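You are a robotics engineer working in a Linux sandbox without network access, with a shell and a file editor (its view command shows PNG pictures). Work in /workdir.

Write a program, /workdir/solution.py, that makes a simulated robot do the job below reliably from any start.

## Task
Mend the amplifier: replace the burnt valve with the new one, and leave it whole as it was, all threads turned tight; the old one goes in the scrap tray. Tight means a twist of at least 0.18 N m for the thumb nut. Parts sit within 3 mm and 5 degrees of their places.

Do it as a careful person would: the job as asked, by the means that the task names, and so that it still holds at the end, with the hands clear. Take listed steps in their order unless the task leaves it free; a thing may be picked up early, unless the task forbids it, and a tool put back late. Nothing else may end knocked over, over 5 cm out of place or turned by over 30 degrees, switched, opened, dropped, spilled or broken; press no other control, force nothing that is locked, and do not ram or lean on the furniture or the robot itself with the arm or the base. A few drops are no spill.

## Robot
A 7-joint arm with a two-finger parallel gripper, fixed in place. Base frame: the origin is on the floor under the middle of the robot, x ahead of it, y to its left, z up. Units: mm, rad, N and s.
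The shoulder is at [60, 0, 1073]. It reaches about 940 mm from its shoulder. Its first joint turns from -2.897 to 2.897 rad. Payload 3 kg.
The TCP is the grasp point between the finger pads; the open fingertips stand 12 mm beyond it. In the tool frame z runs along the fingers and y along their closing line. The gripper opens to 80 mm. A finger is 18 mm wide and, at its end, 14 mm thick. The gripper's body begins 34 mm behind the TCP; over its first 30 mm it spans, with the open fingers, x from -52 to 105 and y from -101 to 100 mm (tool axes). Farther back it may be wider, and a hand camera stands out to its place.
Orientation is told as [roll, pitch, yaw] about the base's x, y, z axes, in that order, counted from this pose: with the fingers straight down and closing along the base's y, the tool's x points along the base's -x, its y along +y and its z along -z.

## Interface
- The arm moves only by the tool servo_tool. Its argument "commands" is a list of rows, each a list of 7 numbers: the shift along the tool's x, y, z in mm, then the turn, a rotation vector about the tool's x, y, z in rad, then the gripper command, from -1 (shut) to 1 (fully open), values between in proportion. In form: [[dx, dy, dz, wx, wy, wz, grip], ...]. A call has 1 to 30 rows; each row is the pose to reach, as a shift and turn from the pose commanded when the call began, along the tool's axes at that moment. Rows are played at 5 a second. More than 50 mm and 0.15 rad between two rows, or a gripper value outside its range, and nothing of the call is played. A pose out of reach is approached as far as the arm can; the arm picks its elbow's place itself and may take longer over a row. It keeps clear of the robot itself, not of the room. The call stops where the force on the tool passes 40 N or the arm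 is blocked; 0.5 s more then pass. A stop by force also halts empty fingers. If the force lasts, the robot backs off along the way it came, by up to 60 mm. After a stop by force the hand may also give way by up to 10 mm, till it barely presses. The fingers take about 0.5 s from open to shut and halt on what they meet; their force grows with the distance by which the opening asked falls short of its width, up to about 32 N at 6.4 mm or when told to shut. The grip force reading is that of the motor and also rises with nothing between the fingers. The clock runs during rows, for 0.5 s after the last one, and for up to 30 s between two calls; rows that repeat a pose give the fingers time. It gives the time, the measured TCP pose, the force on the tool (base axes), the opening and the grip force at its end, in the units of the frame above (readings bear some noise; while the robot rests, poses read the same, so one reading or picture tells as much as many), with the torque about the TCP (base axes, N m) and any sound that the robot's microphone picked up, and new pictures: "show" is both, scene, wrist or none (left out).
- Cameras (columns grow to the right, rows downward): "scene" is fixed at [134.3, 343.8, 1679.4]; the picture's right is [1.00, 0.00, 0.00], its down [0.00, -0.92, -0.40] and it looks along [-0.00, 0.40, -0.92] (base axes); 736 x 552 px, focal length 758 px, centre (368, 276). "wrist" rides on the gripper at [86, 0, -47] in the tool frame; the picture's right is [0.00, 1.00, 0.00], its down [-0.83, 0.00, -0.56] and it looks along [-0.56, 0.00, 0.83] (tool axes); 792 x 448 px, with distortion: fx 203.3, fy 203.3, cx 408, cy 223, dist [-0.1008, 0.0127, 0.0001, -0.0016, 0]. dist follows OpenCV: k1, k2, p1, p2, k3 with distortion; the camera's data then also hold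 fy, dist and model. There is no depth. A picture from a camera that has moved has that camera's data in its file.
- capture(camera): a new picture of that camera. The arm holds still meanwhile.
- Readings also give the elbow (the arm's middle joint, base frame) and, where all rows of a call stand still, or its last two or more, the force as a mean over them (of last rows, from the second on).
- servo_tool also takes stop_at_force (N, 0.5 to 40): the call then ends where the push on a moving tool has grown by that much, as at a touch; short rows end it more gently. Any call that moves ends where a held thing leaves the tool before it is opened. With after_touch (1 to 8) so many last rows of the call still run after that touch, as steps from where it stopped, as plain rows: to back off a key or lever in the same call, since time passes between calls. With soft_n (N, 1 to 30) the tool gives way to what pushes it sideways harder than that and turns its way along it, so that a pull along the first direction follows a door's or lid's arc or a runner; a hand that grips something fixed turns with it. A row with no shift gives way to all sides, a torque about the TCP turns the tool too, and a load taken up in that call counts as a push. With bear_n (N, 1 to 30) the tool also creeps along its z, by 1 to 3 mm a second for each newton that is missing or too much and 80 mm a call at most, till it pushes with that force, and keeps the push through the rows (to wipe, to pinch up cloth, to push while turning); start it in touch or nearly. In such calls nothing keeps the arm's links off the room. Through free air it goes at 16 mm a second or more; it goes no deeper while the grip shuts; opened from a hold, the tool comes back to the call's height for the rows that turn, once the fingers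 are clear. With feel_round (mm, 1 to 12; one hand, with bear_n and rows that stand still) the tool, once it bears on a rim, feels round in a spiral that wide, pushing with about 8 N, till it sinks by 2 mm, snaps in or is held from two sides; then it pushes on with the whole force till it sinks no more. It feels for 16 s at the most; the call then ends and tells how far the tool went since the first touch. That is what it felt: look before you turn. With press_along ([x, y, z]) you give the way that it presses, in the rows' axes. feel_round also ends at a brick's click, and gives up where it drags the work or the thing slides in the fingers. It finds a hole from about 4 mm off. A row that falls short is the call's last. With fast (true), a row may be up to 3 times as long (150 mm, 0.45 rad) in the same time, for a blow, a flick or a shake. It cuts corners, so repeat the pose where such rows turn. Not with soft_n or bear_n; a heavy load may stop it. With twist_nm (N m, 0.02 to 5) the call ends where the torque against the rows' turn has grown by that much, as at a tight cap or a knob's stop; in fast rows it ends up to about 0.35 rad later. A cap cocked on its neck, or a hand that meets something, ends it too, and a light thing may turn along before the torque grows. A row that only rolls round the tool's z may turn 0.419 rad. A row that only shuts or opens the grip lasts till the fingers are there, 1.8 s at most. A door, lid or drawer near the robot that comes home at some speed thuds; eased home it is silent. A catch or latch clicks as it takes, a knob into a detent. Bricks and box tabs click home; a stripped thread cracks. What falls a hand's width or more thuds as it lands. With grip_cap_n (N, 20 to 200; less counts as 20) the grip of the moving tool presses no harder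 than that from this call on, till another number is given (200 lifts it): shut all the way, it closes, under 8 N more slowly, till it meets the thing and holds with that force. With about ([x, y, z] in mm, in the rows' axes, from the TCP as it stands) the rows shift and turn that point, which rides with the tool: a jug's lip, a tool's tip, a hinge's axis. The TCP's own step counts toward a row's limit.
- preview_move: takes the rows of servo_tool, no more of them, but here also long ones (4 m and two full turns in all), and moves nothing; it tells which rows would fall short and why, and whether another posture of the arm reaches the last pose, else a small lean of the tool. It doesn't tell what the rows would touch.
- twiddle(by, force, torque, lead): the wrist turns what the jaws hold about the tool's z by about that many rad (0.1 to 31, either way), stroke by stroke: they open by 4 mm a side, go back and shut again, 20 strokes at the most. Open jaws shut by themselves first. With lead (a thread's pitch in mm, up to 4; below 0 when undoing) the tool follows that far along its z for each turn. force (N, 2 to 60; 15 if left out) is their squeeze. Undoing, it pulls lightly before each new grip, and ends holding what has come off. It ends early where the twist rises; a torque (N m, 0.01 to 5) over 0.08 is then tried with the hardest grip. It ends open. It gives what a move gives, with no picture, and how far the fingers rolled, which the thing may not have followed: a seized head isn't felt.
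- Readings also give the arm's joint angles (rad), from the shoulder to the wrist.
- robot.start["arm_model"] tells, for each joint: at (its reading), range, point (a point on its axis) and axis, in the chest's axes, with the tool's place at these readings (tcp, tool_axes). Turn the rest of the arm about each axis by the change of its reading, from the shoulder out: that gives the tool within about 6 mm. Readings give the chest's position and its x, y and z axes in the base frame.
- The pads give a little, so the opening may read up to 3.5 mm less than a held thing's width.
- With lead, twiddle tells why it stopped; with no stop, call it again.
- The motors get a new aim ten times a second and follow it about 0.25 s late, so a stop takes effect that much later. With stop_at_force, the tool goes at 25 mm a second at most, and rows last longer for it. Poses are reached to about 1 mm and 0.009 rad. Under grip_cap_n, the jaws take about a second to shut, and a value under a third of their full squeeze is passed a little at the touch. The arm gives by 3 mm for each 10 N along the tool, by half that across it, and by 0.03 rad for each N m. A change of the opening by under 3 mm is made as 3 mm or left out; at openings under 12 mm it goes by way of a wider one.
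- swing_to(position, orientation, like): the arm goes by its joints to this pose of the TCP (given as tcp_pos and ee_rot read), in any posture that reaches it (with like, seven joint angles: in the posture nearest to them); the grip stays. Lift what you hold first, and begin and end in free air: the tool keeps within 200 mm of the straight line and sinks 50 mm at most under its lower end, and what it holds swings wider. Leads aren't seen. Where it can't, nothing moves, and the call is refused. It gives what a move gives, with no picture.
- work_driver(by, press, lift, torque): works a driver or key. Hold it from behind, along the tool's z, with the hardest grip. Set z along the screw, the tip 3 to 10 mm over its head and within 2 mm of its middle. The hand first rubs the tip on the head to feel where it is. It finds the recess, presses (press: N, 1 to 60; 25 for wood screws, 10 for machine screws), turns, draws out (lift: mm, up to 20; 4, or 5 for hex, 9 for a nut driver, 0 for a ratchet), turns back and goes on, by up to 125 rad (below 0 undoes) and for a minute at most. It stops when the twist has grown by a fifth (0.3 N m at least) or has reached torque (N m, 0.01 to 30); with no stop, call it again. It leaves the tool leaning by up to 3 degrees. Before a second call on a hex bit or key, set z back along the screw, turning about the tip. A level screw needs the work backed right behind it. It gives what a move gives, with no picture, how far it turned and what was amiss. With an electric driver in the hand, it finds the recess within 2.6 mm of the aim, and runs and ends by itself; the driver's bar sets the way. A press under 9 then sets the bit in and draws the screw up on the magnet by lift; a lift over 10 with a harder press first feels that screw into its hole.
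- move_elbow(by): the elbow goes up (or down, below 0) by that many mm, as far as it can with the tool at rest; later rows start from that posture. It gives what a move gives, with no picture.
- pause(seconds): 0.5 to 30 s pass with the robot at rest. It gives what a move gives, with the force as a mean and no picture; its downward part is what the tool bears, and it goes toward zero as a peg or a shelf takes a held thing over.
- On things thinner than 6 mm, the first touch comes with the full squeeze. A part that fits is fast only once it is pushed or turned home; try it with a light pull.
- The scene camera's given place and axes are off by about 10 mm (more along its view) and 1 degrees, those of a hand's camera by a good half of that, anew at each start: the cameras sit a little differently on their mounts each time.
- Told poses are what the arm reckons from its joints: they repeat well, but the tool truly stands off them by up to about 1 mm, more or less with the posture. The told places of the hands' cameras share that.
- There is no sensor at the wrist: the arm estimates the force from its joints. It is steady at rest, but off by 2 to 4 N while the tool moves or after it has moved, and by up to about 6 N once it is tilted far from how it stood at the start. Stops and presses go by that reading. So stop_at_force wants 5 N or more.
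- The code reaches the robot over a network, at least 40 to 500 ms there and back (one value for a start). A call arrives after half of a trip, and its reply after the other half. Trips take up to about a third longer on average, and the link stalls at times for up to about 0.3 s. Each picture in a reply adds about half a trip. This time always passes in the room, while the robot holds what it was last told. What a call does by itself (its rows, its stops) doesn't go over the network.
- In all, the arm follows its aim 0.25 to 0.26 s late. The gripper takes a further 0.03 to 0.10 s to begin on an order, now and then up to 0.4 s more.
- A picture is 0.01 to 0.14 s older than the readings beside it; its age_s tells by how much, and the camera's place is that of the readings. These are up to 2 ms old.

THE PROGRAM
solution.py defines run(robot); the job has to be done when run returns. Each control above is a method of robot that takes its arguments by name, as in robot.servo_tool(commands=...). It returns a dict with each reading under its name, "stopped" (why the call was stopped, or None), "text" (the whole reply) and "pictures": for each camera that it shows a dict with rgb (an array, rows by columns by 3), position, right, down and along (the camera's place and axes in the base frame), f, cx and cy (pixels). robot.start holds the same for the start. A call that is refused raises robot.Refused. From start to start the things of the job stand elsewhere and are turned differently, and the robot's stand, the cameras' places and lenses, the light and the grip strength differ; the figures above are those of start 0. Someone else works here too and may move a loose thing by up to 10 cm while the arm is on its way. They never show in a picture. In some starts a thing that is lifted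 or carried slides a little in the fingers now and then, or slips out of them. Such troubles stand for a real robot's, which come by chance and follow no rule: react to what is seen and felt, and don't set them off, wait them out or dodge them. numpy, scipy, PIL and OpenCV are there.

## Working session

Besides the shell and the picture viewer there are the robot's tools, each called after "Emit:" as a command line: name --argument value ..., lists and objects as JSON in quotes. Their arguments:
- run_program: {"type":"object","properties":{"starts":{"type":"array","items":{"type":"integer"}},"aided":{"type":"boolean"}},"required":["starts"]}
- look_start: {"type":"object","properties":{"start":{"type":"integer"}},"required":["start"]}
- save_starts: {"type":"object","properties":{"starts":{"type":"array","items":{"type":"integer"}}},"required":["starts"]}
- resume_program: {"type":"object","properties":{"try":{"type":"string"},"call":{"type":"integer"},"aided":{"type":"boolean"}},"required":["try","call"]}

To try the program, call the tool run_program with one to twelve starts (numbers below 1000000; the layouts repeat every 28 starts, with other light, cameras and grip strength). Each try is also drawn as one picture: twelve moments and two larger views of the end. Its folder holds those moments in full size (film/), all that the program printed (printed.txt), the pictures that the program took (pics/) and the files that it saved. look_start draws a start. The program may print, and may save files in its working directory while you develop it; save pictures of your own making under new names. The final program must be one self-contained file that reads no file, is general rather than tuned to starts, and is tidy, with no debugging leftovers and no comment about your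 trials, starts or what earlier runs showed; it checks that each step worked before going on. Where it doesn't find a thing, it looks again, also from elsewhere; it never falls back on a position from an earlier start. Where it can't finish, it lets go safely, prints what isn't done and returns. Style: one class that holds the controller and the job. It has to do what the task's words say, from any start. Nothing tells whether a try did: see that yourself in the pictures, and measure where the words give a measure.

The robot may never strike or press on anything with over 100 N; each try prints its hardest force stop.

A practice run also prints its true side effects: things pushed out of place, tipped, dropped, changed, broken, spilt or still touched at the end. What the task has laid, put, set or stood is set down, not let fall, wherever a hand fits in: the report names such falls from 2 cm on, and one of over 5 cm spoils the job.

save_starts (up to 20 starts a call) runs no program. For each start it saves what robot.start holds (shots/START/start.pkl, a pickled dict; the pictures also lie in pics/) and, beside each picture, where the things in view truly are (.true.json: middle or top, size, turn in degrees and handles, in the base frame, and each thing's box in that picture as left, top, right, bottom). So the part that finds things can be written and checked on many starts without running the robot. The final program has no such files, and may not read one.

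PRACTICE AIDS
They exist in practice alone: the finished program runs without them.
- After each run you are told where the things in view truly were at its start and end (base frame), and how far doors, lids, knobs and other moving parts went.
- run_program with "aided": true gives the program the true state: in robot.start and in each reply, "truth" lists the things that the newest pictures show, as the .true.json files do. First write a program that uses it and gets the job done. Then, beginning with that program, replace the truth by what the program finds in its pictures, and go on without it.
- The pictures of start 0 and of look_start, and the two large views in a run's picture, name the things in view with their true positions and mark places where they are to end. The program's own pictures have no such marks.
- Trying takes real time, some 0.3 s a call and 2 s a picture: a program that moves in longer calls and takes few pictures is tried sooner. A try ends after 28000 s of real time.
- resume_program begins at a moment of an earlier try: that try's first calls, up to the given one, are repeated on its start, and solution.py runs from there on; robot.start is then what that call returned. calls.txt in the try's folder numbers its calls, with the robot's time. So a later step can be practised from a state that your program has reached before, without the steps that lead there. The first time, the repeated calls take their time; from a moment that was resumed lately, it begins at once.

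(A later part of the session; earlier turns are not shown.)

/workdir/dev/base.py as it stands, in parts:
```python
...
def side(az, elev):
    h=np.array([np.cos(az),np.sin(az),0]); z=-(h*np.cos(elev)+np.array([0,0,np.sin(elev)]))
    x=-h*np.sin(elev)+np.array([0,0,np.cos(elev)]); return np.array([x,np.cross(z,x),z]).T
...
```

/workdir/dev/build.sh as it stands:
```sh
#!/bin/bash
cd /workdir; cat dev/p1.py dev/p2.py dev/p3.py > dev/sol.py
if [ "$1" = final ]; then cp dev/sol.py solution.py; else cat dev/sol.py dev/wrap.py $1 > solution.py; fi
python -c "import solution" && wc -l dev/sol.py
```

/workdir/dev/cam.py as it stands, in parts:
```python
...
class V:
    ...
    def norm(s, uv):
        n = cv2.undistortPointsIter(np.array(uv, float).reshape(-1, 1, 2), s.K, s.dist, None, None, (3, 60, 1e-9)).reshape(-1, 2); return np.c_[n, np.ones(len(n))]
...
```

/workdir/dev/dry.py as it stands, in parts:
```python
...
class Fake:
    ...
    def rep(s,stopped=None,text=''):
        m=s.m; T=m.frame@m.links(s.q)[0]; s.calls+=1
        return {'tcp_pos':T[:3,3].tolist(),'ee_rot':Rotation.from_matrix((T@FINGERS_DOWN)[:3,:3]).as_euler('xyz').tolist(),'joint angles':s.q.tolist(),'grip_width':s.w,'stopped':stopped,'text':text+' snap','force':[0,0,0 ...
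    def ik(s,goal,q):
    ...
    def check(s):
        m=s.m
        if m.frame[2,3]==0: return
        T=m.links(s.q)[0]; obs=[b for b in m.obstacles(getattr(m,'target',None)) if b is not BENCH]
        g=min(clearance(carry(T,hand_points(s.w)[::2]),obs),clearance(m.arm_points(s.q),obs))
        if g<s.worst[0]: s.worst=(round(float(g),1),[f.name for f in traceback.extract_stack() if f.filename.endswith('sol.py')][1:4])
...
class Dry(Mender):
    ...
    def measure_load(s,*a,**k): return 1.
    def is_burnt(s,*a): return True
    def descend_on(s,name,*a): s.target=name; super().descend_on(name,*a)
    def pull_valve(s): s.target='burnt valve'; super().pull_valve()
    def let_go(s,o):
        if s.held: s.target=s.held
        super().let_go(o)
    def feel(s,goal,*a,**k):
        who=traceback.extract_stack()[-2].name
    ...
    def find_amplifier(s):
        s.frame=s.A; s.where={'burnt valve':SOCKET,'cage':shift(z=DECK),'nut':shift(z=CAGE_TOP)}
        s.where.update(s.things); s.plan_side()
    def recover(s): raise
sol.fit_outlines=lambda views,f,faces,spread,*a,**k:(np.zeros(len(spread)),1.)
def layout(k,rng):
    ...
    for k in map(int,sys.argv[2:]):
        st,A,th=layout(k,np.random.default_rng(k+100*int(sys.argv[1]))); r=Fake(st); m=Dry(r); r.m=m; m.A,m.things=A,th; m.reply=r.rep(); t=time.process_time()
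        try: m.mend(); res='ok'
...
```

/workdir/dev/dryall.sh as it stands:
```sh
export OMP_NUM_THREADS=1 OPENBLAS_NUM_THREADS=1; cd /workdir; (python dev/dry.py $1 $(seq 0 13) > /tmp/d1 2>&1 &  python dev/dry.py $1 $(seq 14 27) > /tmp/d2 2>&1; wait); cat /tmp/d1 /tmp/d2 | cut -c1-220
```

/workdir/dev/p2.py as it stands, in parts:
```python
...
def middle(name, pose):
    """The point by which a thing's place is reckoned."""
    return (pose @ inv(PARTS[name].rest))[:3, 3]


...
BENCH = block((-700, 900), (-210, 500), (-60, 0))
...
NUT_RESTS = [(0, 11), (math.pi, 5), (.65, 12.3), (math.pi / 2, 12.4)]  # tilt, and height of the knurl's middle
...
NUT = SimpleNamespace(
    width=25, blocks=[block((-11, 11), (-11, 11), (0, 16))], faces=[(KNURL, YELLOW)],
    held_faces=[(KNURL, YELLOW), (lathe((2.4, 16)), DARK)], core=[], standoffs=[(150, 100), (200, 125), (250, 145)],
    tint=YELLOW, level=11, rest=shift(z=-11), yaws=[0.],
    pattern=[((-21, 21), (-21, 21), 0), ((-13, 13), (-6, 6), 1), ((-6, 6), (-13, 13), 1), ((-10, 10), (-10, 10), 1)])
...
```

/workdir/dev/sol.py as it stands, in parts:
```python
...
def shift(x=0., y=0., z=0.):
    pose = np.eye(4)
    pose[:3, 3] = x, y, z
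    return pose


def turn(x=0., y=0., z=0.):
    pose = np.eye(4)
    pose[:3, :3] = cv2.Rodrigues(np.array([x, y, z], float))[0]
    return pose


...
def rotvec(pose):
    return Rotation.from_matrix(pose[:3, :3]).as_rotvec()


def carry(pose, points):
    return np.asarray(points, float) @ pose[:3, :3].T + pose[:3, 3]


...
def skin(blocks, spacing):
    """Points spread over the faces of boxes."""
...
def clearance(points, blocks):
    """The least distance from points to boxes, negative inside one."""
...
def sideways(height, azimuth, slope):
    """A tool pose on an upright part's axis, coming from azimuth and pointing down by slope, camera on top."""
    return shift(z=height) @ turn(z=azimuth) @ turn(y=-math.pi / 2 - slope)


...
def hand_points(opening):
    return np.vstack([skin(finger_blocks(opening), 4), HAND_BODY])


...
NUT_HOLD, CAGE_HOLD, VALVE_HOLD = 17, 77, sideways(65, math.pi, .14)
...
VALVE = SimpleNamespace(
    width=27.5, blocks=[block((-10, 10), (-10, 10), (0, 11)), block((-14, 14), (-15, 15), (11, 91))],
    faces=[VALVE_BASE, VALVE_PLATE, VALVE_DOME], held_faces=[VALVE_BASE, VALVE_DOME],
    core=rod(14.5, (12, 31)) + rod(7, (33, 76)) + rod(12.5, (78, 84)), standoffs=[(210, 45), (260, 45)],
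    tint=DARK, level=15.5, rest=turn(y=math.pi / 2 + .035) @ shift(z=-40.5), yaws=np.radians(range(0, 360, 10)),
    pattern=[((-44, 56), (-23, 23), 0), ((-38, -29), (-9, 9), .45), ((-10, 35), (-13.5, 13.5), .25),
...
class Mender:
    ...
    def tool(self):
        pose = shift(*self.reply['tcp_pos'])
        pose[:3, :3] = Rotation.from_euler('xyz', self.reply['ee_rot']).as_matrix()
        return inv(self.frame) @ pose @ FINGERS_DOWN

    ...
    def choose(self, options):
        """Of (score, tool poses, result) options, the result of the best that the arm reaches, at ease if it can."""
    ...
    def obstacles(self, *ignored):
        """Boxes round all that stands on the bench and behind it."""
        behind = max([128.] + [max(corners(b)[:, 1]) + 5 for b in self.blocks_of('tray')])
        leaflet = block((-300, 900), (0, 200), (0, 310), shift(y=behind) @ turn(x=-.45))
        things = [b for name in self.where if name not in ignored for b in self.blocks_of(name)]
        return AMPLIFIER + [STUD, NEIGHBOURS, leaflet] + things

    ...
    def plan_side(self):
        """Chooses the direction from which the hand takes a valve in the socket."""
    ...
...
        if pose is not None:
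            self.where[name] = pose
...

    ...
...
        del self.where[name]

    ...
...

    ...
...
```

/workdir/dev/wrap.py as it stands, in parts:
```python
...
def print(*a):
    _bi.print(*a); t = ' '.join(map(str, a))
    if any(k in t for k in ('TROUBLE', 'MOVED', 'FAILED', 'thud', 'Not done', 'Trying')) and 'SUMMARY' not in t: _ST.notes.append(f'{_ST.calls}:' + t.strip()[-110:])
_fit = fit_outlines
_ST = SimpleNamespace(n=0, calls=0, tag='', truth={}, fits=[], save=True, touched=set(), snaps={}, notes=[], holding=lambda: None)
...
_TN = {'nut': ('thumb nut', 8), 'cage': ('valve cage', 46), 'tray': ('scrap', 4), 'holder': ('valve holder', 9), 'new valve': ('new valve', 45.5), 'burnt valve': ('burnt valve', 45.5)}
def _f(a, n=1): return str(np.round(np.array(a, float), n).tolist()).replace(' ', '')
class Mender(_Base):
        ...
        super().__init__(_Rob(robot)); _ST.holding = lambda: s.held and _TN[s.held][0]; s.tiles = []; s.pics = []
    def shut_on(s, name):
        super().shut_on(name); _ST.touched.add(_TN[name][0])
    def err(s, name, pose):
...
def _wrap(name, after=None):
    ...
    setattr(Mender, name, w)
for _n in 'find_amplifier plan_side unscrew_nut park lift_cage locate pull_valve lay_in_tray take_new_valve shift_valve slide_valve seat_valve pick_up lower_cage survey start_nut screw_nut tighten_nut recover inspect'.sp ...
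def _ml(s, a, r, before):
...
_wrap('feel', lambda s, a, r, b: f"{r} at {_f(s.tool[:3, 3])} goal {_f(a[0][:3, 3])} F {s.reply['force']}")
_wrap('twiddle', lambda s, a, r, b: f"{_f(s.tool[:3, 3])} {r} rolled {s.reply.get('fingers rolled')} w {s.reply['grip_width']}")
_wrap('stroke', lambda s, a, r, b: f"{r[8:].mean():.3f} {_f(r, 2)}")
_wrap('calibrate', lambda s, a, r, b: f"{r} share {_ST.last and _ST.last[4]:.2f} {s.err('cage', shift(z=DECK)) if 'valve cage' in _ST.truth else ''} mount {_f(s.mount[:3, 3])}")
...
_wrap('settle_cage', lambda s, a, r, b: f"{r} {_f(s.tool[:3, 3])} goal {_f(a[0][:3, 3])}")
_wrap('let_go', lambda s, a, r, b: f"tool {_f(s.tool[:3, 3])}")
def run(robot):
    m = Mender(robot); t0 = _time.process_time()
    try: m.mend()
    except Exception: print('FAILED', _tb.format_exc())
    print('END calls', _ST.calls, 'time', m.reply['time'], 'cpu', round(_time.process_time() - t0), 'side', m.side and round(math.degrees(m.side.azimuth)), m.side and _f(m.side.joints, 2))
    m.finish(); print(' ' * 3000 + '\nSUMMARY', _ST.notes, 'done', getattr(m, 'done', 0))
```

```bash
        return views

    # ---- Finding the amplifier

'''+spot_amp.replace('''            likeness = seen @ (darkness - darkness.mean()) / len(darkness) / darkness.std() / np.sqrt(seen.var(1) + .01)
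            if likeness.max() > .4:
                guess = poses[likeness.argmax()]''','''            match = seen @ (darkness - darkness.mean()) / len(darkness) / darkness.std() / np.sqrt(seen.var(1) + .01)
            if match.max() > .4:
                guess = poses[match.argmax()]''').replace("PARTS['nut'].pattern, [0.]","NUT.pattern, NUT.yaws")+'''    def sightings(self):
        """Yields poses of the amplifier in the base frame, as both cameras show it during a sweep of the arm."""
        for angle in (0, .7, -.7, 1.4, -1.4, 2.1, -2.1):
            self.frame, self.where = np.eye(4), {}
            goal = turn(z=angle) @ self.start
            joints = self.posture(goal)
            if joints is not None and self.miss(goal) > 5:
                self.rise(goal[2, 3])
                self.swing(goal, joints)
            poses = [self.spot_amplifier(self.look(camera)) for camera in ('scene', 'wrist')]
            yield from [pose for pose in poses if pose is not None]

    def find_amplifier(self):
        """Makes the amplifier the frame of reference."""
        self.side, self.lost = None, {'new valve', 'tray'}
        for self.frame in self.sightings():
            self.where = {name: SEATS[name] for name in self.mounted}
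            view = self.look_from(*OVERVIEW)
            pose = view and self.spot_amplifier(view)
            if pose is not None and norm(pose[:3, 3]) < 120:
                self.frame = self.frame @ pose
                if self.calibrate([view] + self.look_round(CALIBRATION_VIEWS)):
                    return self.plan_side()
        raise RuntimeError('the amplifier was not found')

    def calibrate(self, views):
        """Fits the amplifier's pose and the hand camera's mount to views from all round. Returns whether they agree."""
        share = 0
        for count, reaches in ((1, (20, 10)), (2, (10, 6)), (4, (5, 3, 2, 2))):
            x, share = fit_outlines(
                views, lambda x, v: inv(v.told @ self.mount @ motion(x)) @ self.frame @ shift(*x[6:9]) @ turn(z=x[9]),
                AMPLIFIER_FACES[:count], [5] * 3 + [.01] * 3 + [10] * 3 + [.05], reaches, AMPLIFIER + CLOSED_CAGE)
            self.mount, self.frame = self.mount @ motion(x), self.frame @ shift(*x[6:9]) @ turn(z=x[9])
        if share < .6 or len(views) < 5:
            self.mount = np.eye(4)
            return False
        for view in views:
            view.eye = inv(view.told @ self.mount) @ self.frame
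        self.note_things(views[-2:])
        return True

    def plan_side(self):
        """Chooses the direction from which the hand takes a valve in the socket."""
        best = -np.inf
        blocks = self.obstacles(*self.mounted) + [BENCH]
        for azimuth in np.radians([-35, -42, -50, -57, -87, -92]):
            seat = SOCKET @ turn(z=azimuth + math.pi)
            goal = seat @ VALVE_HOLD
            joints = self.posture(goal)
            if joints is None or self.posture(shift(z=130) @ goal @ shift(z=-60), joints) is None:
                continue
            hand = np.vstack([carry(goal @ shift(z=-back), hand_points(34)) for back in (0, 30, 60)])
            arm = np.vstack([self.arm_points(joints), carry(shift(*-60 * goal[:3, 2]), self.arm_points(joints))])
            gap = min(clearance(hand, blocks), clearance(arm, blocks) - 5)
            score = min(gap, 5) + 20 * min(.4, abs(joints[:, None] - self.limits).min())
            if gap > 1 and score > best:
                best, self.side = score, SimpleNamespace(seat=seat, joints=joints, points=np.vstack([hand, arm]))
        if self.side is None:
            raise RuntimeError('the valve socket is out of reach')

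    # ---- Finding loose things

    def screens(self, name):
        """The boxes that may hide a thing."""
        return AMPLIFIER + (self.blocks_of('cage') if name != 'cage' else [])

    def shelves(self, name):
        """The boxes on whose tops a thing may rest."""
        if name != 'nut':
            return [BENCH]
        return [BENCH, AMPLIFIER[0]] + self.blocks_of('cage') + self.blocks_of('holder') + self.blocks_of('tray')[:1]

    def refine(self, name, pose, views, reaches=(4, 3, 2), rise=.3):
        """Fits a resting thing's place and yaw to the views. Returns its pose and how well it fits."""
        part, pivot = PARTS[name], middle(name, pose)
        is_round = name not in ('cage', 'tray', 'holder') and abs(pose[2, 2]) > .99

        def moved(x):
            return shift(*pivot + x[:3]) @ turn(z=x[3]) @ shift(*-pivot) @ pose

        x, share = fit_outlines(views, lambda x, view: view.eye @ moved(x), part.faces,
                                [5, 5, rise, 1e-6 if is_round else .4 if part is NUT else .15], reaches,
                                placed(inv(pose), self.screens(name)) + part.core)
        return moved(x), share

    def is_burnt(self, pose, view):
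        """Whether a valve's glass is brown."""
        def warmth(rgb):
            return (rgb[..., 0] + 8) / (rgb[..., 2] + 8)

        seen = view.eye @ pose
        across = np.cross(seen[:3, 2], seen[:3, 3])
        glass = [carry(seen, (0, 0, z)) + across * k / norm(across) for z in range(44, 72, 2) for k in (-8, 0, 8)]
        pixels = project(view, np.array(glass))
        return np.percentile(warmth(colours(view, pixels[None])), 70) > 1.3 * np.median(warmth(view.rgb))

    def orient_nut(self, guess, views):
        """Tells in which way a roughly found nut lies. Returns its pose and how well it fits."""
        x, y, z = middle('nut', self.refine('nut', guess, views, (10, 5, 3))[0])
        places = [carry(view.eye, [(x, y, z)]) for view in views]
        views = [view for view, place in zip(views, places) if in_frame(view, project(view, place))[0]
                 and not hidden(place, view.hand + placed(view.eye, self.screens('nut')), 0)[0]]
        fits = [(guess, 0.)]
        for tilt, height in NUT_RESTS if views else []:
            for yaw in np.radians(range(0, 360, 45)) if 0 < tilt < math.pi else [0]:
                pose = shift(x, y, guess[2, 3] + height) @ turn(z=yaw) @ turn(y=tilt) @ NUT.rest
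                pose, share = self.refine('nut', pose, views, (6, 3, 2))
                fits.append((pose, share * np.mean([likeness(view, pose, nut_solids(view.eye @ pose), YELLOW)
                                                    for view in views]).clip(0) ** 2))
        return max(fits, key=lambda fit: fit[1])

    def examine(self, name, guess, views, view):
        """Fits a thing that was roughly found in one of the views to them all. Returns its pose and how well it fits."""
        if name == 'nut':
            return self.orient_nut(guess, views)
        if PARTS[name] is not VALVE:
            return self.refine(name, guess, views, (10, 5, 3, 2))
        guess = search_outlines(views, guess, jiggles(shift(*carry(guess, (0, 0, 30)))) @ guess, VALVE.faces,
                                placed(inv(guess), self.screens(name)) + VALVE.core)
        pose, share = self.refine(name, guess, views, (3, 2))
        return pose, 1.25 * share * (self.is_burnt(pose, view) == (name == 'burnt valve'))

    def spot(self, name, views, area=SEARCH_AREA):
        """The pose of a loose thing within an area, or None if the views don't show it."""
        part, best, highest = PARTS[name], None, .3
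        for view, shelf in itertools.product(views, self.shelves(name)):
            rgb, points, valid = ground_plan(view, corners(shelf)[:, 2].max() + part.level, area, 2)
            screens = placed(view.eye, self.screens(name))
            valid &= ~hidden(carry(view.eye, points.reshape(-1, 3)), screens, 0).reshape(valid.shape)
            borne = (abs(carry(inv(shelf.pose), points))[..., :2] < shelf.half[:2]).all(-1)
            if (valid & borne).sum() < 100:
                continue
            score, yaws = match_plan(shade(rgb, part.tint), valid, part.pattern, part.yaws, 2, .08)
            for cell in peaks(score * borne, 3, .3):
                pose, fit = self.examine(name, shift(*points[cell]) @ turn(z=yaws[cell]) @ part.rest, views, view)
                if fit * score[cell] > highest:
                    best, highest = pose, fit * score[cell]
        if name == 'cage' and best is not None and best[:3, 0] @ self.where[name][:3, 0] < 0:
            return best @ turn(z=math.pi)
        return best

    def note(self, name, pose):
        if pose is not None:
            self.where[name] = pose
            self.lost.discard(name)

    def note_things(self, views):
        """Brings the places of the loose things up to date, as far as the views show them."""
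        for name in PARTS:
            if name != self.held and name not in self.mounted:
                self.note(name, self.spot(name, views))

    def survey(self):
        self.note_things(self.look_round(BENCH_VIEWS))

    def guesses(self, name):
        """Yields where a thing may be: where it was, then where it shows in views from more and more sides."""
        yield self.where.get(name)
        views = []
        for spots in [BENCH_VIEWS] + [[spot] for spot in SPARE_VIEWS]:
            views = views[-1:] + self.look_round(spots)
            yield self.spot(name, views)

    def locate(self, name):
        """Finds a loose thing and measures its pose from near by. Returns the views that show it."""
        for pose in self.guesses(name):
            for _ in range(3):
                if pose is None:
                    break
                place = middle(name, pose)
                views = self.look_at(name, place)
                pose = self.spot(name, views, [(c - 150, c + 150) for c in place[:2]])
                self.note(name, pose)
                if pose is not None and norm(middle(name, pose) - place) < 30:
                    return views
        raise RuntimeError(f'the {name} was not found')

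    def search(self):
        """Finds a lost thing. One that slipped over its seat may have stayed there."""
        name = min(self.lost)
        if name in SEATS and name in self.where and norm((self.where[name] - SEATS[name])[:2, 3]) < 20:
            pose, share = self.refine(name, SEATS[name], self.look_round([FRONT_VIEW, OVERVIEW]), (6, 4, 2), 4)
            if share > .5:
                self.mounted.add(name)
                return self.note(name, pose)
        self.locate(name)

    def confirm(self, name, views=()):
        """Checks in a new picture that a thing is still where it was, and measures it again."""
        view = self.look()
        pose, share = self.refine(name, self.where[name], [view], (8, 4, 2))
        if share < .35 or norm((pose - self.where[name])[:2, 3]) > 7:
            raise RuntimeError(f'the {name} is no longer where it was')
        self.where[name], _ = self.refine(name, self.where[name], [*views, view])

    # ---- Taking and laying down

    def check_grip(self):
        if self.held and self.reply['grip_width'] < 15:
            name, self.held = self.held, None
            self.where[name] = shift(z=-self.load[2, 3]) @ self.load
            self.lost.add(name)
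            raise RuntimeError(f'the {name} slipped out of the fingers')

    def note_held(self, name, in_hand):
        self.held, self.in_hand = name, in_hand
        self.mounted.discard(name)
        self.fitted.discard(name)
        del self.where[name]

    def shut_on(self, name):
        self.jaws(0)
        if abs(self.reply['grip_width'] - PARTS[name].width) > 6:
            raise RuntimeError(f'the fingers missed the {name}')
        self.note_held(name, between_pads(inv(self.tool) @ self.where[name]))

    def let_go(self, opening):
        self.where[self.held], self.held = self.load, None
        self.jaws(opening)

    def measure_load(self):
        """Measures how the part sits between the fingers, searching more widely if it is not where it was."""
        def fit(guess, reaches):
            x, share = fit_outlines([view], lambda x, v: v.eye @ self.tool @ motion(x) @ guess, part.held_faces,
                                    [3, 1, 3, .01, .05, .02], reaches, part.core)
            return between_pads(motion(x) @ guess), share

        view, part = self.look(of_load=True), PARTS[self.held]
        pose, share = fit(self.in_hand, (10, 6, 3, 2, 2))
        if share < .55:
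            trials = jiggles(self.tool @ turn(x=math.pi / 2), 1.5) @ self.load
            found = search_outlines([view], self.load, trials, part.held_faces, part.core)
            other, better = fit(inv(self.tool) @ found, (4, 3, 2))
            pose = other if better > share + .1 else pose
        self.in_hand = pose

    def descend_on(self, name, hold, opening, views=()):
        """Brings the open fingers round a thing, after a last look from just above it."""
        self.jaws(opening)
        self.travel(shift(z=45) @ self.where[name] @ hold)
        self.confirm(name, views)
        goal = self.where[name] @ hold
        self.arrive(shift(z=32) @ goal, .5)
        if self.feel(goal, step=3) and self.tool[2, 3] > goal[2, 3] + 4:
            raise RuntimeError(f'something is in the way of the fingers at the {name}')
        self.arrive(shift(z=max(0, self.tool[2, 3] - goal[2, 3])) @ goal, .6)

    def lay_down(self, goal, opening, into=None):
        """Lowers the held part at a tool pose till it rests, lets go and rises."""
        self.travel(shift(z=45) @ goal, within=.8)
        if into:
            self.confirm(into)
        if self.feel(shift(z=12) @ goal, step=4):
            raise RuntimeError(f'something is in the way of the {self.held}')
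        if not self.feel(shift(z=-12) @ goal, 7):
            raise RuntimeError(f'nothing bears the {self.held}')
        self.let_go(opening)
        self.rise(self.tool[2, 3] + 45)

    def work_room(self):
        """Points in the space that the hand and the arm need at the socket and at the tray."""
        return np.vstack([self.side.points, carry(self.where['tray'], TRAY_ROOM)])

    def park(self):
        """Sets the nut or the cage on a free part of the bench, as nearly upright as the hand can tilt it."""
        part, opening = PARTS[self.held], PARTS[self.held].width + 20
        tilt = np.clip(upright_tilt(self.in_hand), *TILT_RANGE)
        body = carry(overhead(0, 0, 0, 0, tilt) @ self.in_hand, skin(part.blocks, 10))
        offset = (*-body.mean(0)[:2], -body[:, 2].min())
        holds = [overhead(*offset, 0, t) for t in (tilt, *(TILT_RANGE if tilt in TILT_RANGE else [0]))]
        points = np.vstack([body + offset] + [carry(hold, hand_points(opening)[::3]) for hold in holds])
        blocks, needed, options = self.obstacles(), self.work_room(), []
        wanted = carry(self.where['new valve'], VALVE_ROOM)
        for x, y, yaw in itertools.product(*(range(*span, 20) for span in FREE_BENCH), np.arange(4) * math.pi / 2):
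            spot = shift(x, y) @ turn(z=yaw)
            there = placed(spot @ holds[0] @ self.in_hand, part.blocks)
            edge = on_bench(corners(there[0]))
            if edge < 0 or clearance(corners(there[0]), blocks) < 12:
                continue
            gap = min(clearance(carry(spot, points), blocks), clearance(needed, there))
            if gap > 8:
                score = 2 * min(gap, 25) + 2 * min(clearance(wanted, there), 15) + min(edge, 40) / 3
                score += (x if part is NUT else -x) / 60 - norm(rotvec(spot @ holds[0] @ inv(self.tool)))
                options.append((score, [spot @ hold for hold in holds], spot @ holds[0]))
        goal = self.choose(options)
        if goal is None:
            raise RuntimeError(f'there is no room for the {self.held}')
        self.lay_down(goal, opening)

    def peck(self, goals, clear, depth):
        """Lowers the held part toward one tool pose after another, till it comes within a depth of one.
        Returns that pose, or None."""
        for goal in goals:
            self.arrive(shift(z=clear) @ goal, .35)
            self.feel(goal, 7)
            if self.tool[2, 3] < goal[2, 3] + depth:
                return goal
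            self.rise(goal[2, 3] + clear + 3)
        return None

    # ---- The nut

    def over_stud(self, height):
        """The tool's pose over the stud, with the wrist in the middle of its range."""
        return overhead(*self.stud, height, self.outward(*self.stud) + .3)

    def twiddle(self, **options):
        """Turns the nut stroke by stroke. Returns why that stopped, and how far the fingers rolled."""
        self.reply = self.robot.twiddle(**options)
        self.opening = 0. if self.reply['grip_width'] < 30 else 36.
        return self.reply['stopped'] or '', abs(self.reply['fingers rolled'])

    def nut_lifts(self):
        """Whether a light pull raises the nut. If so, the fingers keep it."""
        start = self.tool
        self.jaws(0)
        if self.reply['grip_width'] > 20 and not self.feel(shift(z=8) @ start, 7, 1) and self.reply['force'][2] > -5:
            return True
        self.jaws(36)
        self.arrive(start, .6)
        return False

    def unscrew_nut(self):
        self.descend_on('nut', inv(self.where['nut']) @ self.over_stud(CAGE_TOP + NUT_HOLD), 42)
        centres, risen = [], 0
        for _ in range(8):
            stop, rolled = self.twiddle(by=-10.5, force=20, lead=-THREAD_PITCH, **({'torque': .6} if risen < 1 else {}))
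            if 'come off' in stop:
                break
            centres.append(self.tool[:2, 3])
            self.stud = np.mean(centres, 0)
            risen = min(THREAD_LENGTH, risen + rolled * THREAD_PITCH / math.tau)
            self.arrive(self.over_stud(CAGE_TOP + NUT_HOLD + risen), .6)
            if (stop or risen == THREAD_LENGTH) and self.nut_lifts():
                break
        else:
            raise RuntimeError('the nut does not come off')
        self.note_held('nut', FINGERS_DOWN @ shift(z=-NUT_HOLD))
        self.rise(CAGE_TOP + 50)
        self.park()

    def nut_hold(self):
        """The hold on the loose nut from which the hand can set it most nearly upright, or None if there is no room."""
        nut, blocks, points, options = self.where['nut'], self.obstacles('nut'), hand_points(NUT.width + 20), []
        floor = carry(nut, np.vstack([KNURL, COLLAR]))[:, 2].min()
        yaws = math.atan2(nut[1, 2], nut[0, 2]) + np.radians(range(0, 360, 30 if abs(nut[2, 2]) > .99 else 180))
        for yaw, tilt in itertools.product(yaws, (*TILT_RANGE, -.25, 0, .3, .65)):
            goal = overhead(*middle('nut', nut)[:2], floor + NUT_HOLD, yaw, tilt)
            gap, needed = clearance(carry(goal, points), blocks), upright_tilt(inv(goal) @ nut)
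            cost = 90 * abs(needed - np.clip(needed, *TILT_RANGE)) + 30 * (abs(needed) > .1)
            if gap > 1:
                options.append((min(gap, 20) - cost - norm(rotvec(inv(self.tool) @ goal)), [goal], inv(nut) @ goal))
        return self.choose(options)

    def take_nut(self):
        views, hold = self.locate('nut'), self.nut_hold()
        if hold is None:
            raise RuntimeError('the fingers have no room round the nut')
        self.descend_on('nut', hold, NUT.width + 20, views)
        self.shut_on('nut')
        self.rise(self.tool[2, 3] + 30)

    def start_nut(self):
        """Lowers the held nut over the stud onto the start of its thread."""
        self.travel(self.over_stud(CAGE_TOP + 45))
        self.measure_load()
        if abs(upright_tilt(self.in_hand)) > .15:
            raise RuntimeError('the nut sits askew in the fingers')
        x, _, z = self.in_hand[:3, 3]
        rings = [(r * math.cos(a), r * math.sin(a)) for r in (1.3, 2.6) for a in np.arange(0, math.tau, 1.4 / r)]
        goals = [self.over_stud(CAGE_TOP) @ shift(dx - x, dy, -z) for dx, dy in [(0, 0)] + rings]
        if self.peck(goals, 17, THREAD_LENGTH + 3) is None:
            raise RuntimeError('the nut does not go over the stud')
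        self.where['nut'], self.held = shift(*self.stud, CAGE_TOP), None
        self.mounted.add('nut')

    def stroke(self):
        """Turns the wrist clockwise in small steps. Returns the twist that it meets, smoothed."""
        twists = []
        for _ in range(20):
            self.nudge(yaw=-.04)
            twists.append(self.reply['moment'][2])
        return np.convolve(twists[4:], np.ones(4) / 4, 'valid')

    def tighten_nut(self):
        """Turns the nut with the full grip. Returns whether it bore well over the twist that counts as tight."""
        start = self.over_stud(CAGE_TOP + NUT_HOLD) @ turn(z=-.4)
        self.jaws(40)
        self.arrive(start, .5)
        idle = self.stroke().mean()
        for _ in range(3):
            self.arrive(start, .5)
            self.jaws(0)
            twist = self.stroke().max() - idle
            self.jaws(40)
            if twist > TIGHT + .08:
                return True
        return False

    def fit_nut(self):
        self.start_nut()
        turned = 0.
        for _ in range(10):
            stop, rolled = self.twiddle(by=12.5, force=15, lead=THREAD_PITCH, torque=.22)
            turned += rolled
            if stop and self.tighten_nut():
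                if turned < .6 * THREAD_ANGLE:
                    raise RuntimeError('the nut jams before it is down')
                self.fitted.add('nut')
                return self.rise(CRUISE)
            if turned > 2 * THREAD_ANGLE:
                break
            self.arrive(self.over_stud(CAGE_TOP + NUT_HOLD + 1), .6)
        raise RuntimeError('the nut does not come tight')

    # ---- The cage

    def take_cage(self):
        mounted = 'cage' in self.mounted
        views = () if mounted else self.locate('cage')
        blocks, options = self.obstacles('cage'), []
        for yaw in (math.pi, 0):
            hold = overhead(0, 0, CAGE_HOLD, yaw)
            goal = self.where['cage'] @ hold
            gap = clearance(carry(goal, hand_points(74)), blocks)
            if gap > 0:
                cost = -yaw if mounted else norm(rotvec(inv(self.tool) @ goal))
                options.append((min(gap, 10) - cost, [goal, SEATS['cage'] @ hold], hold))
        hold = self.choose(options)
        if hold is None:
            raise RuntimeError('the fingers have no room round the cage')
        self.descend_on('cage', hold, 74, views)
        self.shut_on('cage')
        self.measure_load()
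        x, y, z = self.load[:3, 3]
        self.home.setdefault('cage', shift(x, (y + self.stud[1]) / 2, z))
        self.move(shift(z=20) @ self.tool, 5)
        self.rise(self.tool[2, 3] + (115 if mounted else 10))

    def settle_cage(self, goal):
        """Wiggles the cage under a light push till it drops between its tabs. Returns whether it is down."""
        for size in (.8, 1.4, 2., 2.8):
            if self.tool[2, 3] > goal[2, 3] + 1.5:
                self.move(shift(z=self.tool[2, 3] - goal[2, 3]) @ goal)
                self.play([(0, size * math.sin(k * math.tau / 6), 0, 0, 0, size * .012 * math.sin(k * math.tau / 30))
                           for k in range(1, 31)], bear_n=5)
        return self.tool[2, 3] <= goal[2, 3] + 1.5

    def fit_cage(self):
        self.measure_load()
        self.travel(shift(z=135) @ self.home['cage'] @ inv(self.in_hand))
        self.measure_load()
        goal = self.home['cage'] @ inv(self.in_hand)
        self.arrive(shift(z=115) @ goal, .5)
        if self.feel(shift(z=20) @ goal, step=4):
            raise RuntimeError('the cage does not go over the valves')
        goal = self.peck([shift(dx, 0, -4) @ goal for dx in (0, 1.5, -1.5, 3, -3)], 22, 11)
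        if goal is None or not self.settle_cage(shift(z=4) @ goal):
            raise RuntimeError('the cage does not sit down')
        self.let_go(74)
        self.mounted.add('cage')
        self.fitted.add('cage')
        self.rise(CAGE_TOP + 50)

    def cage_in_way(self):
        """Whether the cage stands where the hand or the arm has yet to work on the valves."""
        return 'new valve' not in self.fitted and clearance(self.work_room(), self.blocks_of('cage')) < 2

    # ---- The valves

    def pull_valve(self):
        name, = self.mounted
        self.survey()
        if self.cage_in_way():
            return
        self.jaws(34)
        self.travel(self.side.seat @ VALVE_HOLD @ shift(z=-55), self.side.joints)
        view = self.look()
        self.where[name], share = self.refine(name, self.side.seat, [view], (5, 3, 2))
        if share < .3 or self.is_burnt(self.where[name], view) != (name == 'burnt valve'):
            raise RuntimeError(f'the {name} does not show in its socket')
        goal = self.where[name] @ VALVE_HOLD
        self.arrive(goal @ shift(z=-30), .5)
        self.feel(goal, step=3)
        self.arrive(goal, .5)
        self.shut_on(name)
        self.measure_load()
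        seat = self.home.setdefault('valve', shift(*(self.load - self.side.seat)[:3, 3]) @ self.side.seat)
        self.move(shift(z=25) @ self.tool, 2)
        self.rise(self.tool[2, 3] + 80)
        if self.load[2, 3] < seat[2, 3] + 20:
            raise RuntimeError(f'the {name} does not come out')

    def in_tray(self):
        x, y, _ = middle('burnt valve', inv(self.where['tray']) @ self.where['burnt valve'])
        return abs(x) < 60 and abs(y) < 45

    def scrap_valve(self):
        """Lays the held valve in the tray."""
        self.locate('tray')
        self.measure_load()
        blocks, walls, options = self.obstacles(), self.blocks_of('tray')[1:], []
        hand, valve = hand_points(42), skin(VALVE.blocks, 8)
        yaws = np.radians([0, 25, 155, 180, 205, 335])
        for x, y, yaw, dip in itertools.product((-15, -5, 5, 15), (-12, 0, 12), yaws, (0, .07)):
            pose = self.where['tray'] @ lying(x, y, 4, yaw) @ shift(z=11) @ turn(y=-dip) @ shift(z=-11)
            goal = pose @ inv(self.in_hand)
            gap = min(clearance(carry(shift(z=2) @ goal, hand), blocks) + 3, clearance(carry(pose, valve), walls))
            if gap - 10 * dip > 2:
                options.append((gap - 10 * dip, [goal], goal))
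        goal = self.choose(options)
        if goal is None:
            return self.lay_valve()
        self.lay_down(goal, 42, 'tray')
        self.confirm('tray')
        self.scrapped = self.in_tray()

    def valve_hold(self, name, holds, least):
        """Of (hold, cost) pairs for a lying valve, the best that leaves the least room, with its opening; or None."""
        blocks, options = self.obstacles(name), []
        for (hold, cost), opening in itertools.product(holds, (36, 44)):
            goal = self.where[name] @ hold
            score = min(clearance(carry(goal, hand_points(opening)), blocks), opening / 2 - 14) - cost
            if score > least:
                options.append((score, [goal], (hold, opening)))
        return self.choose(options)

    def take_valve(self):
        """Takes a lying valve near its dome, with the camera on the dome's side, as the socket needs it.
        Where there is no room for that, it makes room."""
        name = 'new valve' if self.scrapped else 'burnt valve'
        views = self.locate(name)
        self.note_things(views)
        self.scrapped = self.scrapped or self.in_tray()
        if name == 'burnt valve' and self.scrapped or self.cage_in_way():
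            return
        holds = [(shift(x=-1.5) @ sideways(height, math.pi, slope), abs(height - 63) / 8 + abs(slope - .14) * 10)
                 for height in (60, 63, 66, 69) for slope in (.08, .14)]
        choice = self.valve_hold(name, holds, 2)
        if choice is None:
            return self.shift_valve(name, views)
        self.descend_on(name, *choice, views)
        self.shut_on(name)
        self.rise(self.tool[2, 3] + 30)
        self.measure_load()

    def shift_valve(self, name, views):
        """Moves a badly placed valve with any hold: lifted if the fingers get round it, else slid by its crown."""
        for lift, finish in ((1.5, self.lay_valve), (17, self.slide_valve)):
            holds = [(shift(x=-lift) @ sideways(height, math.pi, 0) @ turn(z=flip) @ turn(y=lean), abs(height - 45) / 20)
                     for height in (21, 40, 47, 54, 61, 68, 75) for flip in (0, math.pi) for lean in (0, .15)]
            choice = self.valve_hold(name, holds, .5)
            if choice:
                self.descend_on(name, *choice, views)
                self.shut_on(name)
                return finish()
        if clearance(carry(self.where[name], VALVE_ROOM), self.blocks_of('cage')) > 10:
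            raise RuntimeError(f'the fingers have no room round the {name}')
        self.take_cage()

    def valve_option(self, pose, blocks, cost):
        """The option of leaving the held valve at a pose, scored by the room for taking it well from there."""
        goals = [pose @ inv(self.in_hand), pose @ shift(x=-1.5) @ VALVE_HOLD]
        gap = clearance(np.vstack([carry(goal, hand_points(44)[::3]) for goal in goals]), blocks)
        return min(gap, 15) - cost, goals, goals[0]

    def lay_valve(self):
        """Lays the held valve on a free part of the bench."""
        blocks, valve, options = self.obstacles(), skin(VALVE.blocks, 10), []
        for x, y, yaw in itertools.product(*(range(*span, 25) for span in FREE_BENCH), np.radians(range(0, 360, 45))):
            pose = lying(x, y, 0, yaw)
            if on_bench(carry(pose, valve)) > 15 and clearance(carry(pose, valve), blocks) > 25:
                cost = norm((pose - self.load)[:3, 3]) / 30 + norm(rotvec(inv(self.load) @ pose))
                options.append(self.valve_option(pose, blocks, cost))
        goal = self.choose([option for option in options if option[0] > -15])
        if goal is None:
            raise RuntimeError(f'there is no room for the {self.held}')
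        self.rise(self.tool[2, 3] + 20)
        self.lay_down(goal, 44)

    def slide_valve(self):
        """Slides the held valve over the bench, away from what crowds it."""
        blocks, options = self.obstacles(), []
        valve = carry(self.load, skin(VALVE.blocks, 6))
        points = np.vstack([valve, carry(self.tool, hand_points(30))])
        least = min(clearance(points, blocks) - .5, 2)
        for angle, length in itertools.product(np.radians(range(0, 360, 20)), (20, 35, 50, 70)):
            way = np.array([math.cos(angle), math.sin(angle), 0]) * length
            if on_bench(valve + way) > min(on_bench(valve), 10) - 1 and all(
                    clearance(points + way * k, blocks) > least for k in (.1, .25, .5, .75, 1)):
                options.append(self.valve_option(shift(*way) @ self.load, blocks, length / 20))
        goal = self.choose([(score, goals[:1], goal) for score, goals, goal in options])
        if goal is not None:
            self.feel(goal, 20, 3)
        self.let_go(36)
        self.rise(self.tool[2, 3] + 45)

    def valve_suits_socket(self):
        """Whether the valve is so held that the hand has room at the socket."""
        goal = self.home['valve'] @ inv(self.in_hand)
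        return goal[2, 0] > .9 and clearance(carry(goal, hand_points(28)), self.obstacles()) > -2

    def push_valve(self):
        """Pushes down in small steps till the valve snaps home. Returns whether it did."""
        lowest = self.tool[2, 3] - 12
        for _ in range(25):
            if self.snapped or self.reply['force'][2] > 30 or self.tool[2, 3] < lowest:
                break
            self.nudge(z=-1.2)
        return self.snapped

    def fit_valve(self):
        """Plugs the held valve in. If the grip can't drive it home, the fingertips press on its dome."""
        seat, self.snapped = self.home['valve'], False
        self.travel(shift(z=75) @ seat @ inv(self.in_hand), self.side.joints)
        self.measure_load()
        if not self.valve_suits_socket():
            raise RuntimeError('the valve has shifted too far in the fingers')
        offsets = [(0, 0), (2, 0), (-2, 0), (0, 2), (0, -2), (4, 0), (-4, 0), (2, 2), (2, -2), (-2, 2), (-2, -2)]
        if self.peck([seat @ shift(dx, dy) @ inv(self.in_hand) for dx, dy in offsets], 17, 8) is None:
            raise RuntimeError('the valve does not go into the socket')
        self.push_valve()
        self.let_go(34)
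        self.mounted.add('new valve')
        self.where['new valve'] = seat
        self.move(self.tool @ shift(z=-55), 10)
        if not self.snapped:
            dome = overhead(*seat[:2, 3], seat[2, 3] + 103, self.outward(*seat[:2, 3]))
            self.jaws(0)
            self.travel(shift(z=35) @ dome, within=.5)
            self.feel(dome, 7)
            self.push_valve()
            self.rise(dome[2, 3] + 35)
        if not self.snapped:
            raise RuntimeError('the valve does not snap home')
        self.fitted.add('new valve')

    # ---- The job

    def put_down(self):
        return self.lay_valve() if PARTS[self.held] is VALVE else self.park()

    def next_step(self):
        """The step that the state of things calls for; None once the job is done."""
        if self.side is None:
            return self.find_amplifier
        nut_astray = 'nut' in self.where and 'nut' not in self.mounted and self.where['nut'][2, 3] > DECK - 10
        if self.held == 'burnt valve':
            return self.scrap_valve
        if self.held == 'new valve':
            return self.fit_valve if self.valve_suits_socket() else self.put_down
        if self.held == 'cage':
            return self.fit_cage if 'new valve' in self.fitted and not nut_astray else self.put_down
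        if self.held == 'nut':
            return self.fit_nut if 'cage' in self.fitted and abs(upright_tilt(self.in_hand)) < .1 else self.put_down
        if self.lost:
            return self.search
        to_take_off = self.mounted - self.fitted
        if 'nut' in to_take_off:
            return self.unscrew_nut
        if nut_astray:
            return self.take_cage if 'cage' in self.mounted and self.nut_hold() is None else self.take_nut
        if 'cage' in to_take_off or self.cage_in_way():
            return self.take_cage
        if to_take_off:
            return self.pull_valve
        steps = {'new valve': self.take_valve, 'cage': self.take_cage, 'nut': self.take_nut}
        return next((step for name, step in steps.items() if name not in self.fitted), None)

    def get_clear(self):
        if not self.held and self.reply['grip_width'] > 15:
            self.jaws(min(80, max(self.opening, self.reply['grip_width'] + 8)))
        if self.side:
            self.move(self.raised(self.tool, min(self.tool[2, 3] + 110, CRUISE)), 10)
        self.check_grip()

    def recover(self):
        """Gets the hand clear and looks round again. A part that gave trouble is put down, to be taken afresh."""
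        self.get_clear()
        if not self.side or 'nut' in self.mounted and not self.stud.any():
            return self.find_amplifier()
        self.survey()
        if self.held and self.held != 'burnt valve':
            self.put_down()

    def attempt(self, step):
        """Takes a step. Returns whether it worked."""
        try:
            step()
            return True
        except (RuntimeError, self.robot.Refused) as trouble:
            print(f'Trouble: {trouble}.')
            return False

    def mend(self):
        troubles = 0
        for _ in range(70):
            step = self.next_step()
            if step is None:
                return
            if not self.attempt(step):
                troubles += 1
                if troubles > 12:
                    break
                self.attempt(self.recover)
        if self.held:
            self.attempt(self.put_down)
        self.attempt(self.get_clear)
        undone = [f'the {name} is not fitted' for name in ('new valve', 'cage', 'nut') if name not in self.fitted]
        print('Not done:', ', '.join([] if self.scrapped else ['the burnt valve is not in the tray'] + undone))


def run(robot):
    Mender(robot).mend()
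'''
new=new.replace("', '.join([] if self.scrapped else ['the burnt valve is not in the tray'] + undone)","', '.join(['the burnt valve is not in the tray'] * (not self.scrapped) + undone)")
open('dev/p3.py','w').write(new)
s=open('dev/p2.py').read()
s=s.replace('''def middle(name, pose):''','''def nut_solids(seen):
    """The nut as a camera sees it, given its pose in the camera's frame: brass, with the nearer end of its bore."""
    return [(KNURL, 1), (COLLAR, 1), (lathe((2.4, 16 if seen[:3, 2] @ seen[:3, 3] < 0 else 0)), 0)]


def middle(name, pose):''')
open('dev/p2.py','w').write(s)
E
dev/build.sh final; awk 'length>120{print FILENAME": "FNR}' dev/sol.py
```

```text
1446 dev/sol.py
dev/sol.py: 845
dev/sol.py: 1282
```

```bash
cd /workdir && python - <<'E'
s=open('dev/p3.py').read()
def rep(a,b):
    global s
    assert s.count(a)==1,(a,s.count(a)); s=s.replace(a,b)
rep('''            if name != self.held and name not in self.mounted:
                self.note(''','''            if name != self.held and name not in self.mounted and not (name == 'burnt valve' and self.scrapped):
                self.note(''')
rep('''        """Fits a thing that was roughly found in one of the views to them all. Returns its pose and how well it fits."""''','''        """Fits a thing, roughly found in one of the views, to them all. Returns its pose and how well it fits."""''')
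rep('''            holds = [(shift(x=-lift) @ sideways(height, math.pi, 0) @ turn(z=flip) @ turn(y=lean), abs(height - 45) / 20)
                     for height in (21, 40, 47, 54, 61, 68, 75) for flip in (0, math.pi) for lean in (0, .15)]''','''            holds = [(shift(x=-lift) @ sideways(at, math.pi, 0) @ turn(z=flip) @ turn(y=lean), abs(at - 45) / 20)
                     for at in (21, 40, 47, 54, 61, 68, 75) for flip in (0, math.pi) for lean in (0, .15)]''')
rep('''    def valve_option(self, pose, blocks, cost):
        """The option of leaving the held valve at a pose, scored by the room for taking it well from there."""
        goals = [pose @ inv(self.in_hand), pose @ shift(x=-1.5) @ VALVE_HOLD]
        gap = clearance(np.vstack([carry(goal, hand_points(44)[::3]) for goal in goals]), blocks)
        return min(gap, 15) - cost, goals, goals[0]

''','')
rep('''        blocks, valve, options = self.obstacles(), skin(VALVE.blocks, 10), []
''','''        blocks, valve, options = self.obstacles(), skin(VALVE.blocks, 10), []
        holds = [inv(self.in_hand), VALVE_HOLD]
        hands = np.vstack([carry(hold, hand_points(44)[::3]) for hold in holds])
''')
rep('''                cost = norm((pose - self.load)[:3, 3]) / 30 + norm(rotvec(inv(self.load) @ pose))
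                options.append(self.valve_option(pose, blocks, cost))
        goal = self.choose([option for option in options if option[0] > -15])
''','''                gap = min(clearance(carry(pose, hands), blocks), 15)
                cost = norm((pose - self.load)[:3, 3]) / 30 + norm(rotvec(inv(self.load) @ pose))
                if gap > 5:
                    options.append((gap - cost, [pose @ hold for hold in holds], pose @ holds[0]))
        goal = self.choose(options)
''')
rep('''                options.append(self.valve_option(shift(*way) @ self.load, blocks, length / 20))
        goal = self.choose([(score, goals[:1], goal) for score, goals, goal in options])
''','''                gap = clearance(carry(self.load @ sideways(54, math.pi, 0), hand_points(44)) + way, blocks)
                options.append((min(gap, 12) - length / 20, [shift(*way) @ self.tool], shift(*way) @ self.tool))
        goal = self.choose(options)
''')
rep("except (RuntimeError, self.robot.Refused) as trouble:","except (RuntimeError, ValueError, self.robot.Refused) as trouble:")
open('dev/p3.py','w').write(s)
E
dev/build.sh final; wc -l dev/p?.py;  awk 'length>120{print FILENAME": "FNR}' dev/sol.py; grep -c "def " dev/p3.py; grep "    def " dev/p3.py | sort | uniq -d
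```

```text
1445 dev/sol.py
  257 dev/p1.py
  170 dev/p2.py
 1018 dev/p3.py
 1445 total
93
```

```bash
cd /workdir && python - <<'E'
s=open('dev/wrap.py').read()
s=s.replace("('TROUBLE', 'MOVED', 'FAILED', 'thud', 'Not done', 'Trying')","('Trouble', 'FAILED', 'thud', 'Not done')")
s=s.replace("'find_amplifier plan_side unscrew_nut park lift_cage locate pull_valve lay_in_tray take_new_valve shift_valve slide_valve seat_valve pick_up lower_cage survey start_nut screw_nut tighten_nut recover inspect'","'find_amplifier plan_side unscrew_nut park take_cage locate search pull_valve scrap_valve take_valve shift_valve slide_valve lay_valve fit_valve take_nut fit_cage survey fit_nut tighten_nut recover'")
s=s.replace('''    def shut_on(s, name):
        super().shut_on(name); _ST.touched.add(_TN[name][0])''','''    def note_held(s, name, p):
        super().note_held(name, p); _ST.touched.add(_TN[name][0])''')
s=s.replace('''f"{_f(s.tool[:3, 3])} {r} rolled {s.reply.get('fingers rolled')} w {s.reply['grip_width']}"''','''f"{_f(s.tool[:3, 3])} {r} w {s.reply['grip_width']}"''')
s=s.replace('''f"{r[8:].mean():.3f} {_f(r, 2)}"''','''f"mean {r.mean():.3f} max {r.max():.3f}"''')
s=s.replace("_wrap('let_go'","_wrap('push_valve', lambda s, a, r, b: f\"{r} {_f(s.tool[:3, 3])} F {s.reply['force']}\")\n_wrap('let_go'")
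s=s.replace("m.side and round(math.degrees(m.side.azimuth))","m.side and round(math.degrees(rotvec(m.side.seat)[2]) - 180)")
s=s.replace("print(' ' * 3000 + '\\nSUMMARY', _ST.notes, 'done', getattr(m, 'done', 0))","print(' ' * 3000 + '\\nSUMMARY', _ST.notes, 'fitted', sorted(m.fitted), m.scrapped)")
open('dev/wrap.py','w').write(s)

s=open('dev/dry.py').read()
s=s.replace("obs=[b for b in m.obstacles(getattr(m,'target',None)) if b is not BENCH]","obs=m.obstacles(getattr(m,'target',None))")
s=s.replace("'fingers rolled':12.5","'fingers rolled':40")
s=s.replace("    def is_burnt(s,*a): return True\n","    def is_burnt(s,*a): return 'burnt valve' in s.mounted\n")
s=s.replace("s.where.update(s.things); s.plan_side()","s.where.update(s.things); s.lost=set(); s.plan_side()")
s=s.replace("    def recover(s): raise\n",'''    def attempt(s,step):
        s.steps=getattr(s,'steps',[])+[step.__name__]; step(); return True
    def let_go(s,o):
        name=s.target=s.held; super().let_go(o)
        if name=='nut':
            p=s.where['nut']; x,y,_=middle('nut',p); t=math.acos(np.clip(p[2,2],-1,1)); yaw=math.atan2(p[1,2],p[0,2])
            if s.upset is not None: t,yaw,s.upset=s.upset,np.random.uniform(0,6.28),None
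            t,h=min(NUT_RESTS,key=lambda r:abs(r[0]-t)); s.where['nut']=shift(x,y,h)@turn(z=yaw)@turn(y=t)@NUT.rest
''')
s=s.replace('''    def let_go(s,o):
        if s.held: s.target=s.held
        super().let_go(o)
''','')
s=s.replace("m.A,m.things=A,th;","m.A,m.things=A,th; m.upset=[None,math.pi,.65,math.pi/2][int(sys.argv[1])%4];")
s=s.replace("m.side and round(math.degrees(m.side.azimuth))","m.side and round(math.degrees(rotvec(m.side.seat)[2])-180),'steps',len(m.steps)")
s=s.replace("r=Fake(st); m=Dry(r); r.m=m;","r=Fake(st); m=Dry(r); r.m=m;")
open('dev/dry.py','w').write(s)
E
dev/build.sh; time timeout 570 bash dev/dryall.sh 1
```

```text
1445 dev/sol.py
real	9m30.005s
user	0m0.008s
sys	0m0.001s
```

```bash
cd /workdir; cat /tmp/d1 /tmp/d2 | cut -c1-220; ps aux | grep dry.py | head
```

```text
0 ok calls 200 looks 27 worst (1.8, ['scrap_valve', 'lay_down', 'let_go']) az -42 steps 17 cpu 31
1 ok calls 207 looks 27 worst (1.8, ['scrap_valve', 'lay_down', 'let_go']) az -35 steps 17 cpu 32
2 ok calls 184 looks 24 worst (1.8, ['scrap_valve', 'lay_down', 'let_go']) az -42 steps 16 cpu 31
3 ok calls 191 looks 24 worst (1.8, ['scrap_valve', 'lay_down', 'let_go']) az -35 steps 16 cpu 32
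4 ok calls 193 looks 24 worst (1.8, ['scrap_valve', 'lay_down', 'let_go']) az -42 steps 16 cpu 33
    short 0.13 [ 0.73  0.04 -0.14  2.36  2.86 -0.25 -2.89] ['put_down', 'park', 'lay_down', 'travel', 'cross_to', 'move', 'play']
5 ok calls 218 looks 30 worst (1.8, ['scrap_valve', 'lay_down', 'let_go']) az -92 steps 18 cpu 34
6 ok calls 187 looks 24 worst (1.8, ['scrap_valve', 'lay_down', 'let_go']) az -42 steps 16 cpu 33
7 ok calls 206 looks 27 worst (1.8, ['scrap_valve', 'lay_down', 'let_go']) az -92 steps 17 cpu 44
8 ok calls 200 looks 27 worst (1.8, ['scrap_valve', 'lay_down', 'let_go']) az -42 steps 17 cpu 38
9 ok calls 237 looks 33 worst (1.8, ['scrap_valve', 'lay_down', 'let_go']) az -35 steps 21 cpu 105
10 ok calls 191 looks 24 worst (1.8, ['scrap_valve', 'lay_down', 'let_go']) az -35 steps 16 cpu 28
11 ok calls 219 looks 30 worst (1.8, ['scrap_valve', 'lay_down', 'let_go']) az -35 steps 18 cpu 35
12 ok calls 189 looks 24 worst (1.8, ['scrap_valve', 'lay_down', 'let_go']) az -42 steps 16 cpu 31
13 ok calls 204 looks 27 worst (1.8, ['scrap_valve', 'lay_down', 'let_go']) az -92 steps 17 cpu 43
14 ok calls 209 looks 27 worst (1.8, ['scrap_valve', 'lay_down', 'let_go']) az -35 steps 18 cpu 34
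15 ok calls 207 looks 27 worst (1.8, ['scrap_valve', 'lay_down', 'let_go']) az -35 steps 17 cpu 35
16 ok calls 196 looks 27 worst (1.8, ['scrap_valve', 'lay_down', 'let_go']) az -42 steps 17 cpu 38
Not done: the new valve is not fitted, the cage is not fitted, the nut is not fitted
17 ok calls 824 looks 201 worst (-1.2, ['scrap_valve', 'lay_down', 'move']) az -42 steps 71 cpu 200
18 ok calls 192 looks 24 worst (1.8, ['scrap_valve', 'lay_down', 'let_go']) az -42 steps 16 cpu 28
19 ok calls 206 looks 27 worst (1.8, ['scrap_valve', 'lay_down', 'let_go']) az -92 steps 17 cpu 33
20 ok calls 188 looks 24 worst (1.8, ['scrap_valve', 'lay_down', 'let_go']) az -42 steps 16 cpu 32
21 ok calls 189 looks 24 worst (1.8, ['scrap_valve', 'lay_down', 'let_go']) az -42 steps 16 cpu 36
22 ok calls 196 looks 24 worst (1.8, ['scrap_valve', 'lay_down', 'let_go']) az -35 steps 16 cpu 44
23 ok calls 190 looks 24 worst (1.7, ['scrap_valve', 'lay_down', 'move']) az -92 steps 16 cpu 34
    short 0.052 [ 0.07 -0.19  0.69  2.86  0.28  0.44 -3.65] ['fit_nut', 'start_nut', 'travel', 'cross_to', 'move', 'play']
24 ok calls 191 looks 24 worst (1.8, ['scrap_valve', 'lay_down', 'let_go']) az -92 steps 16 cpu 29
agent     5496  0.0  0.0   4320  2624 ?        S    12:24   0:00 grep dry.py
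```

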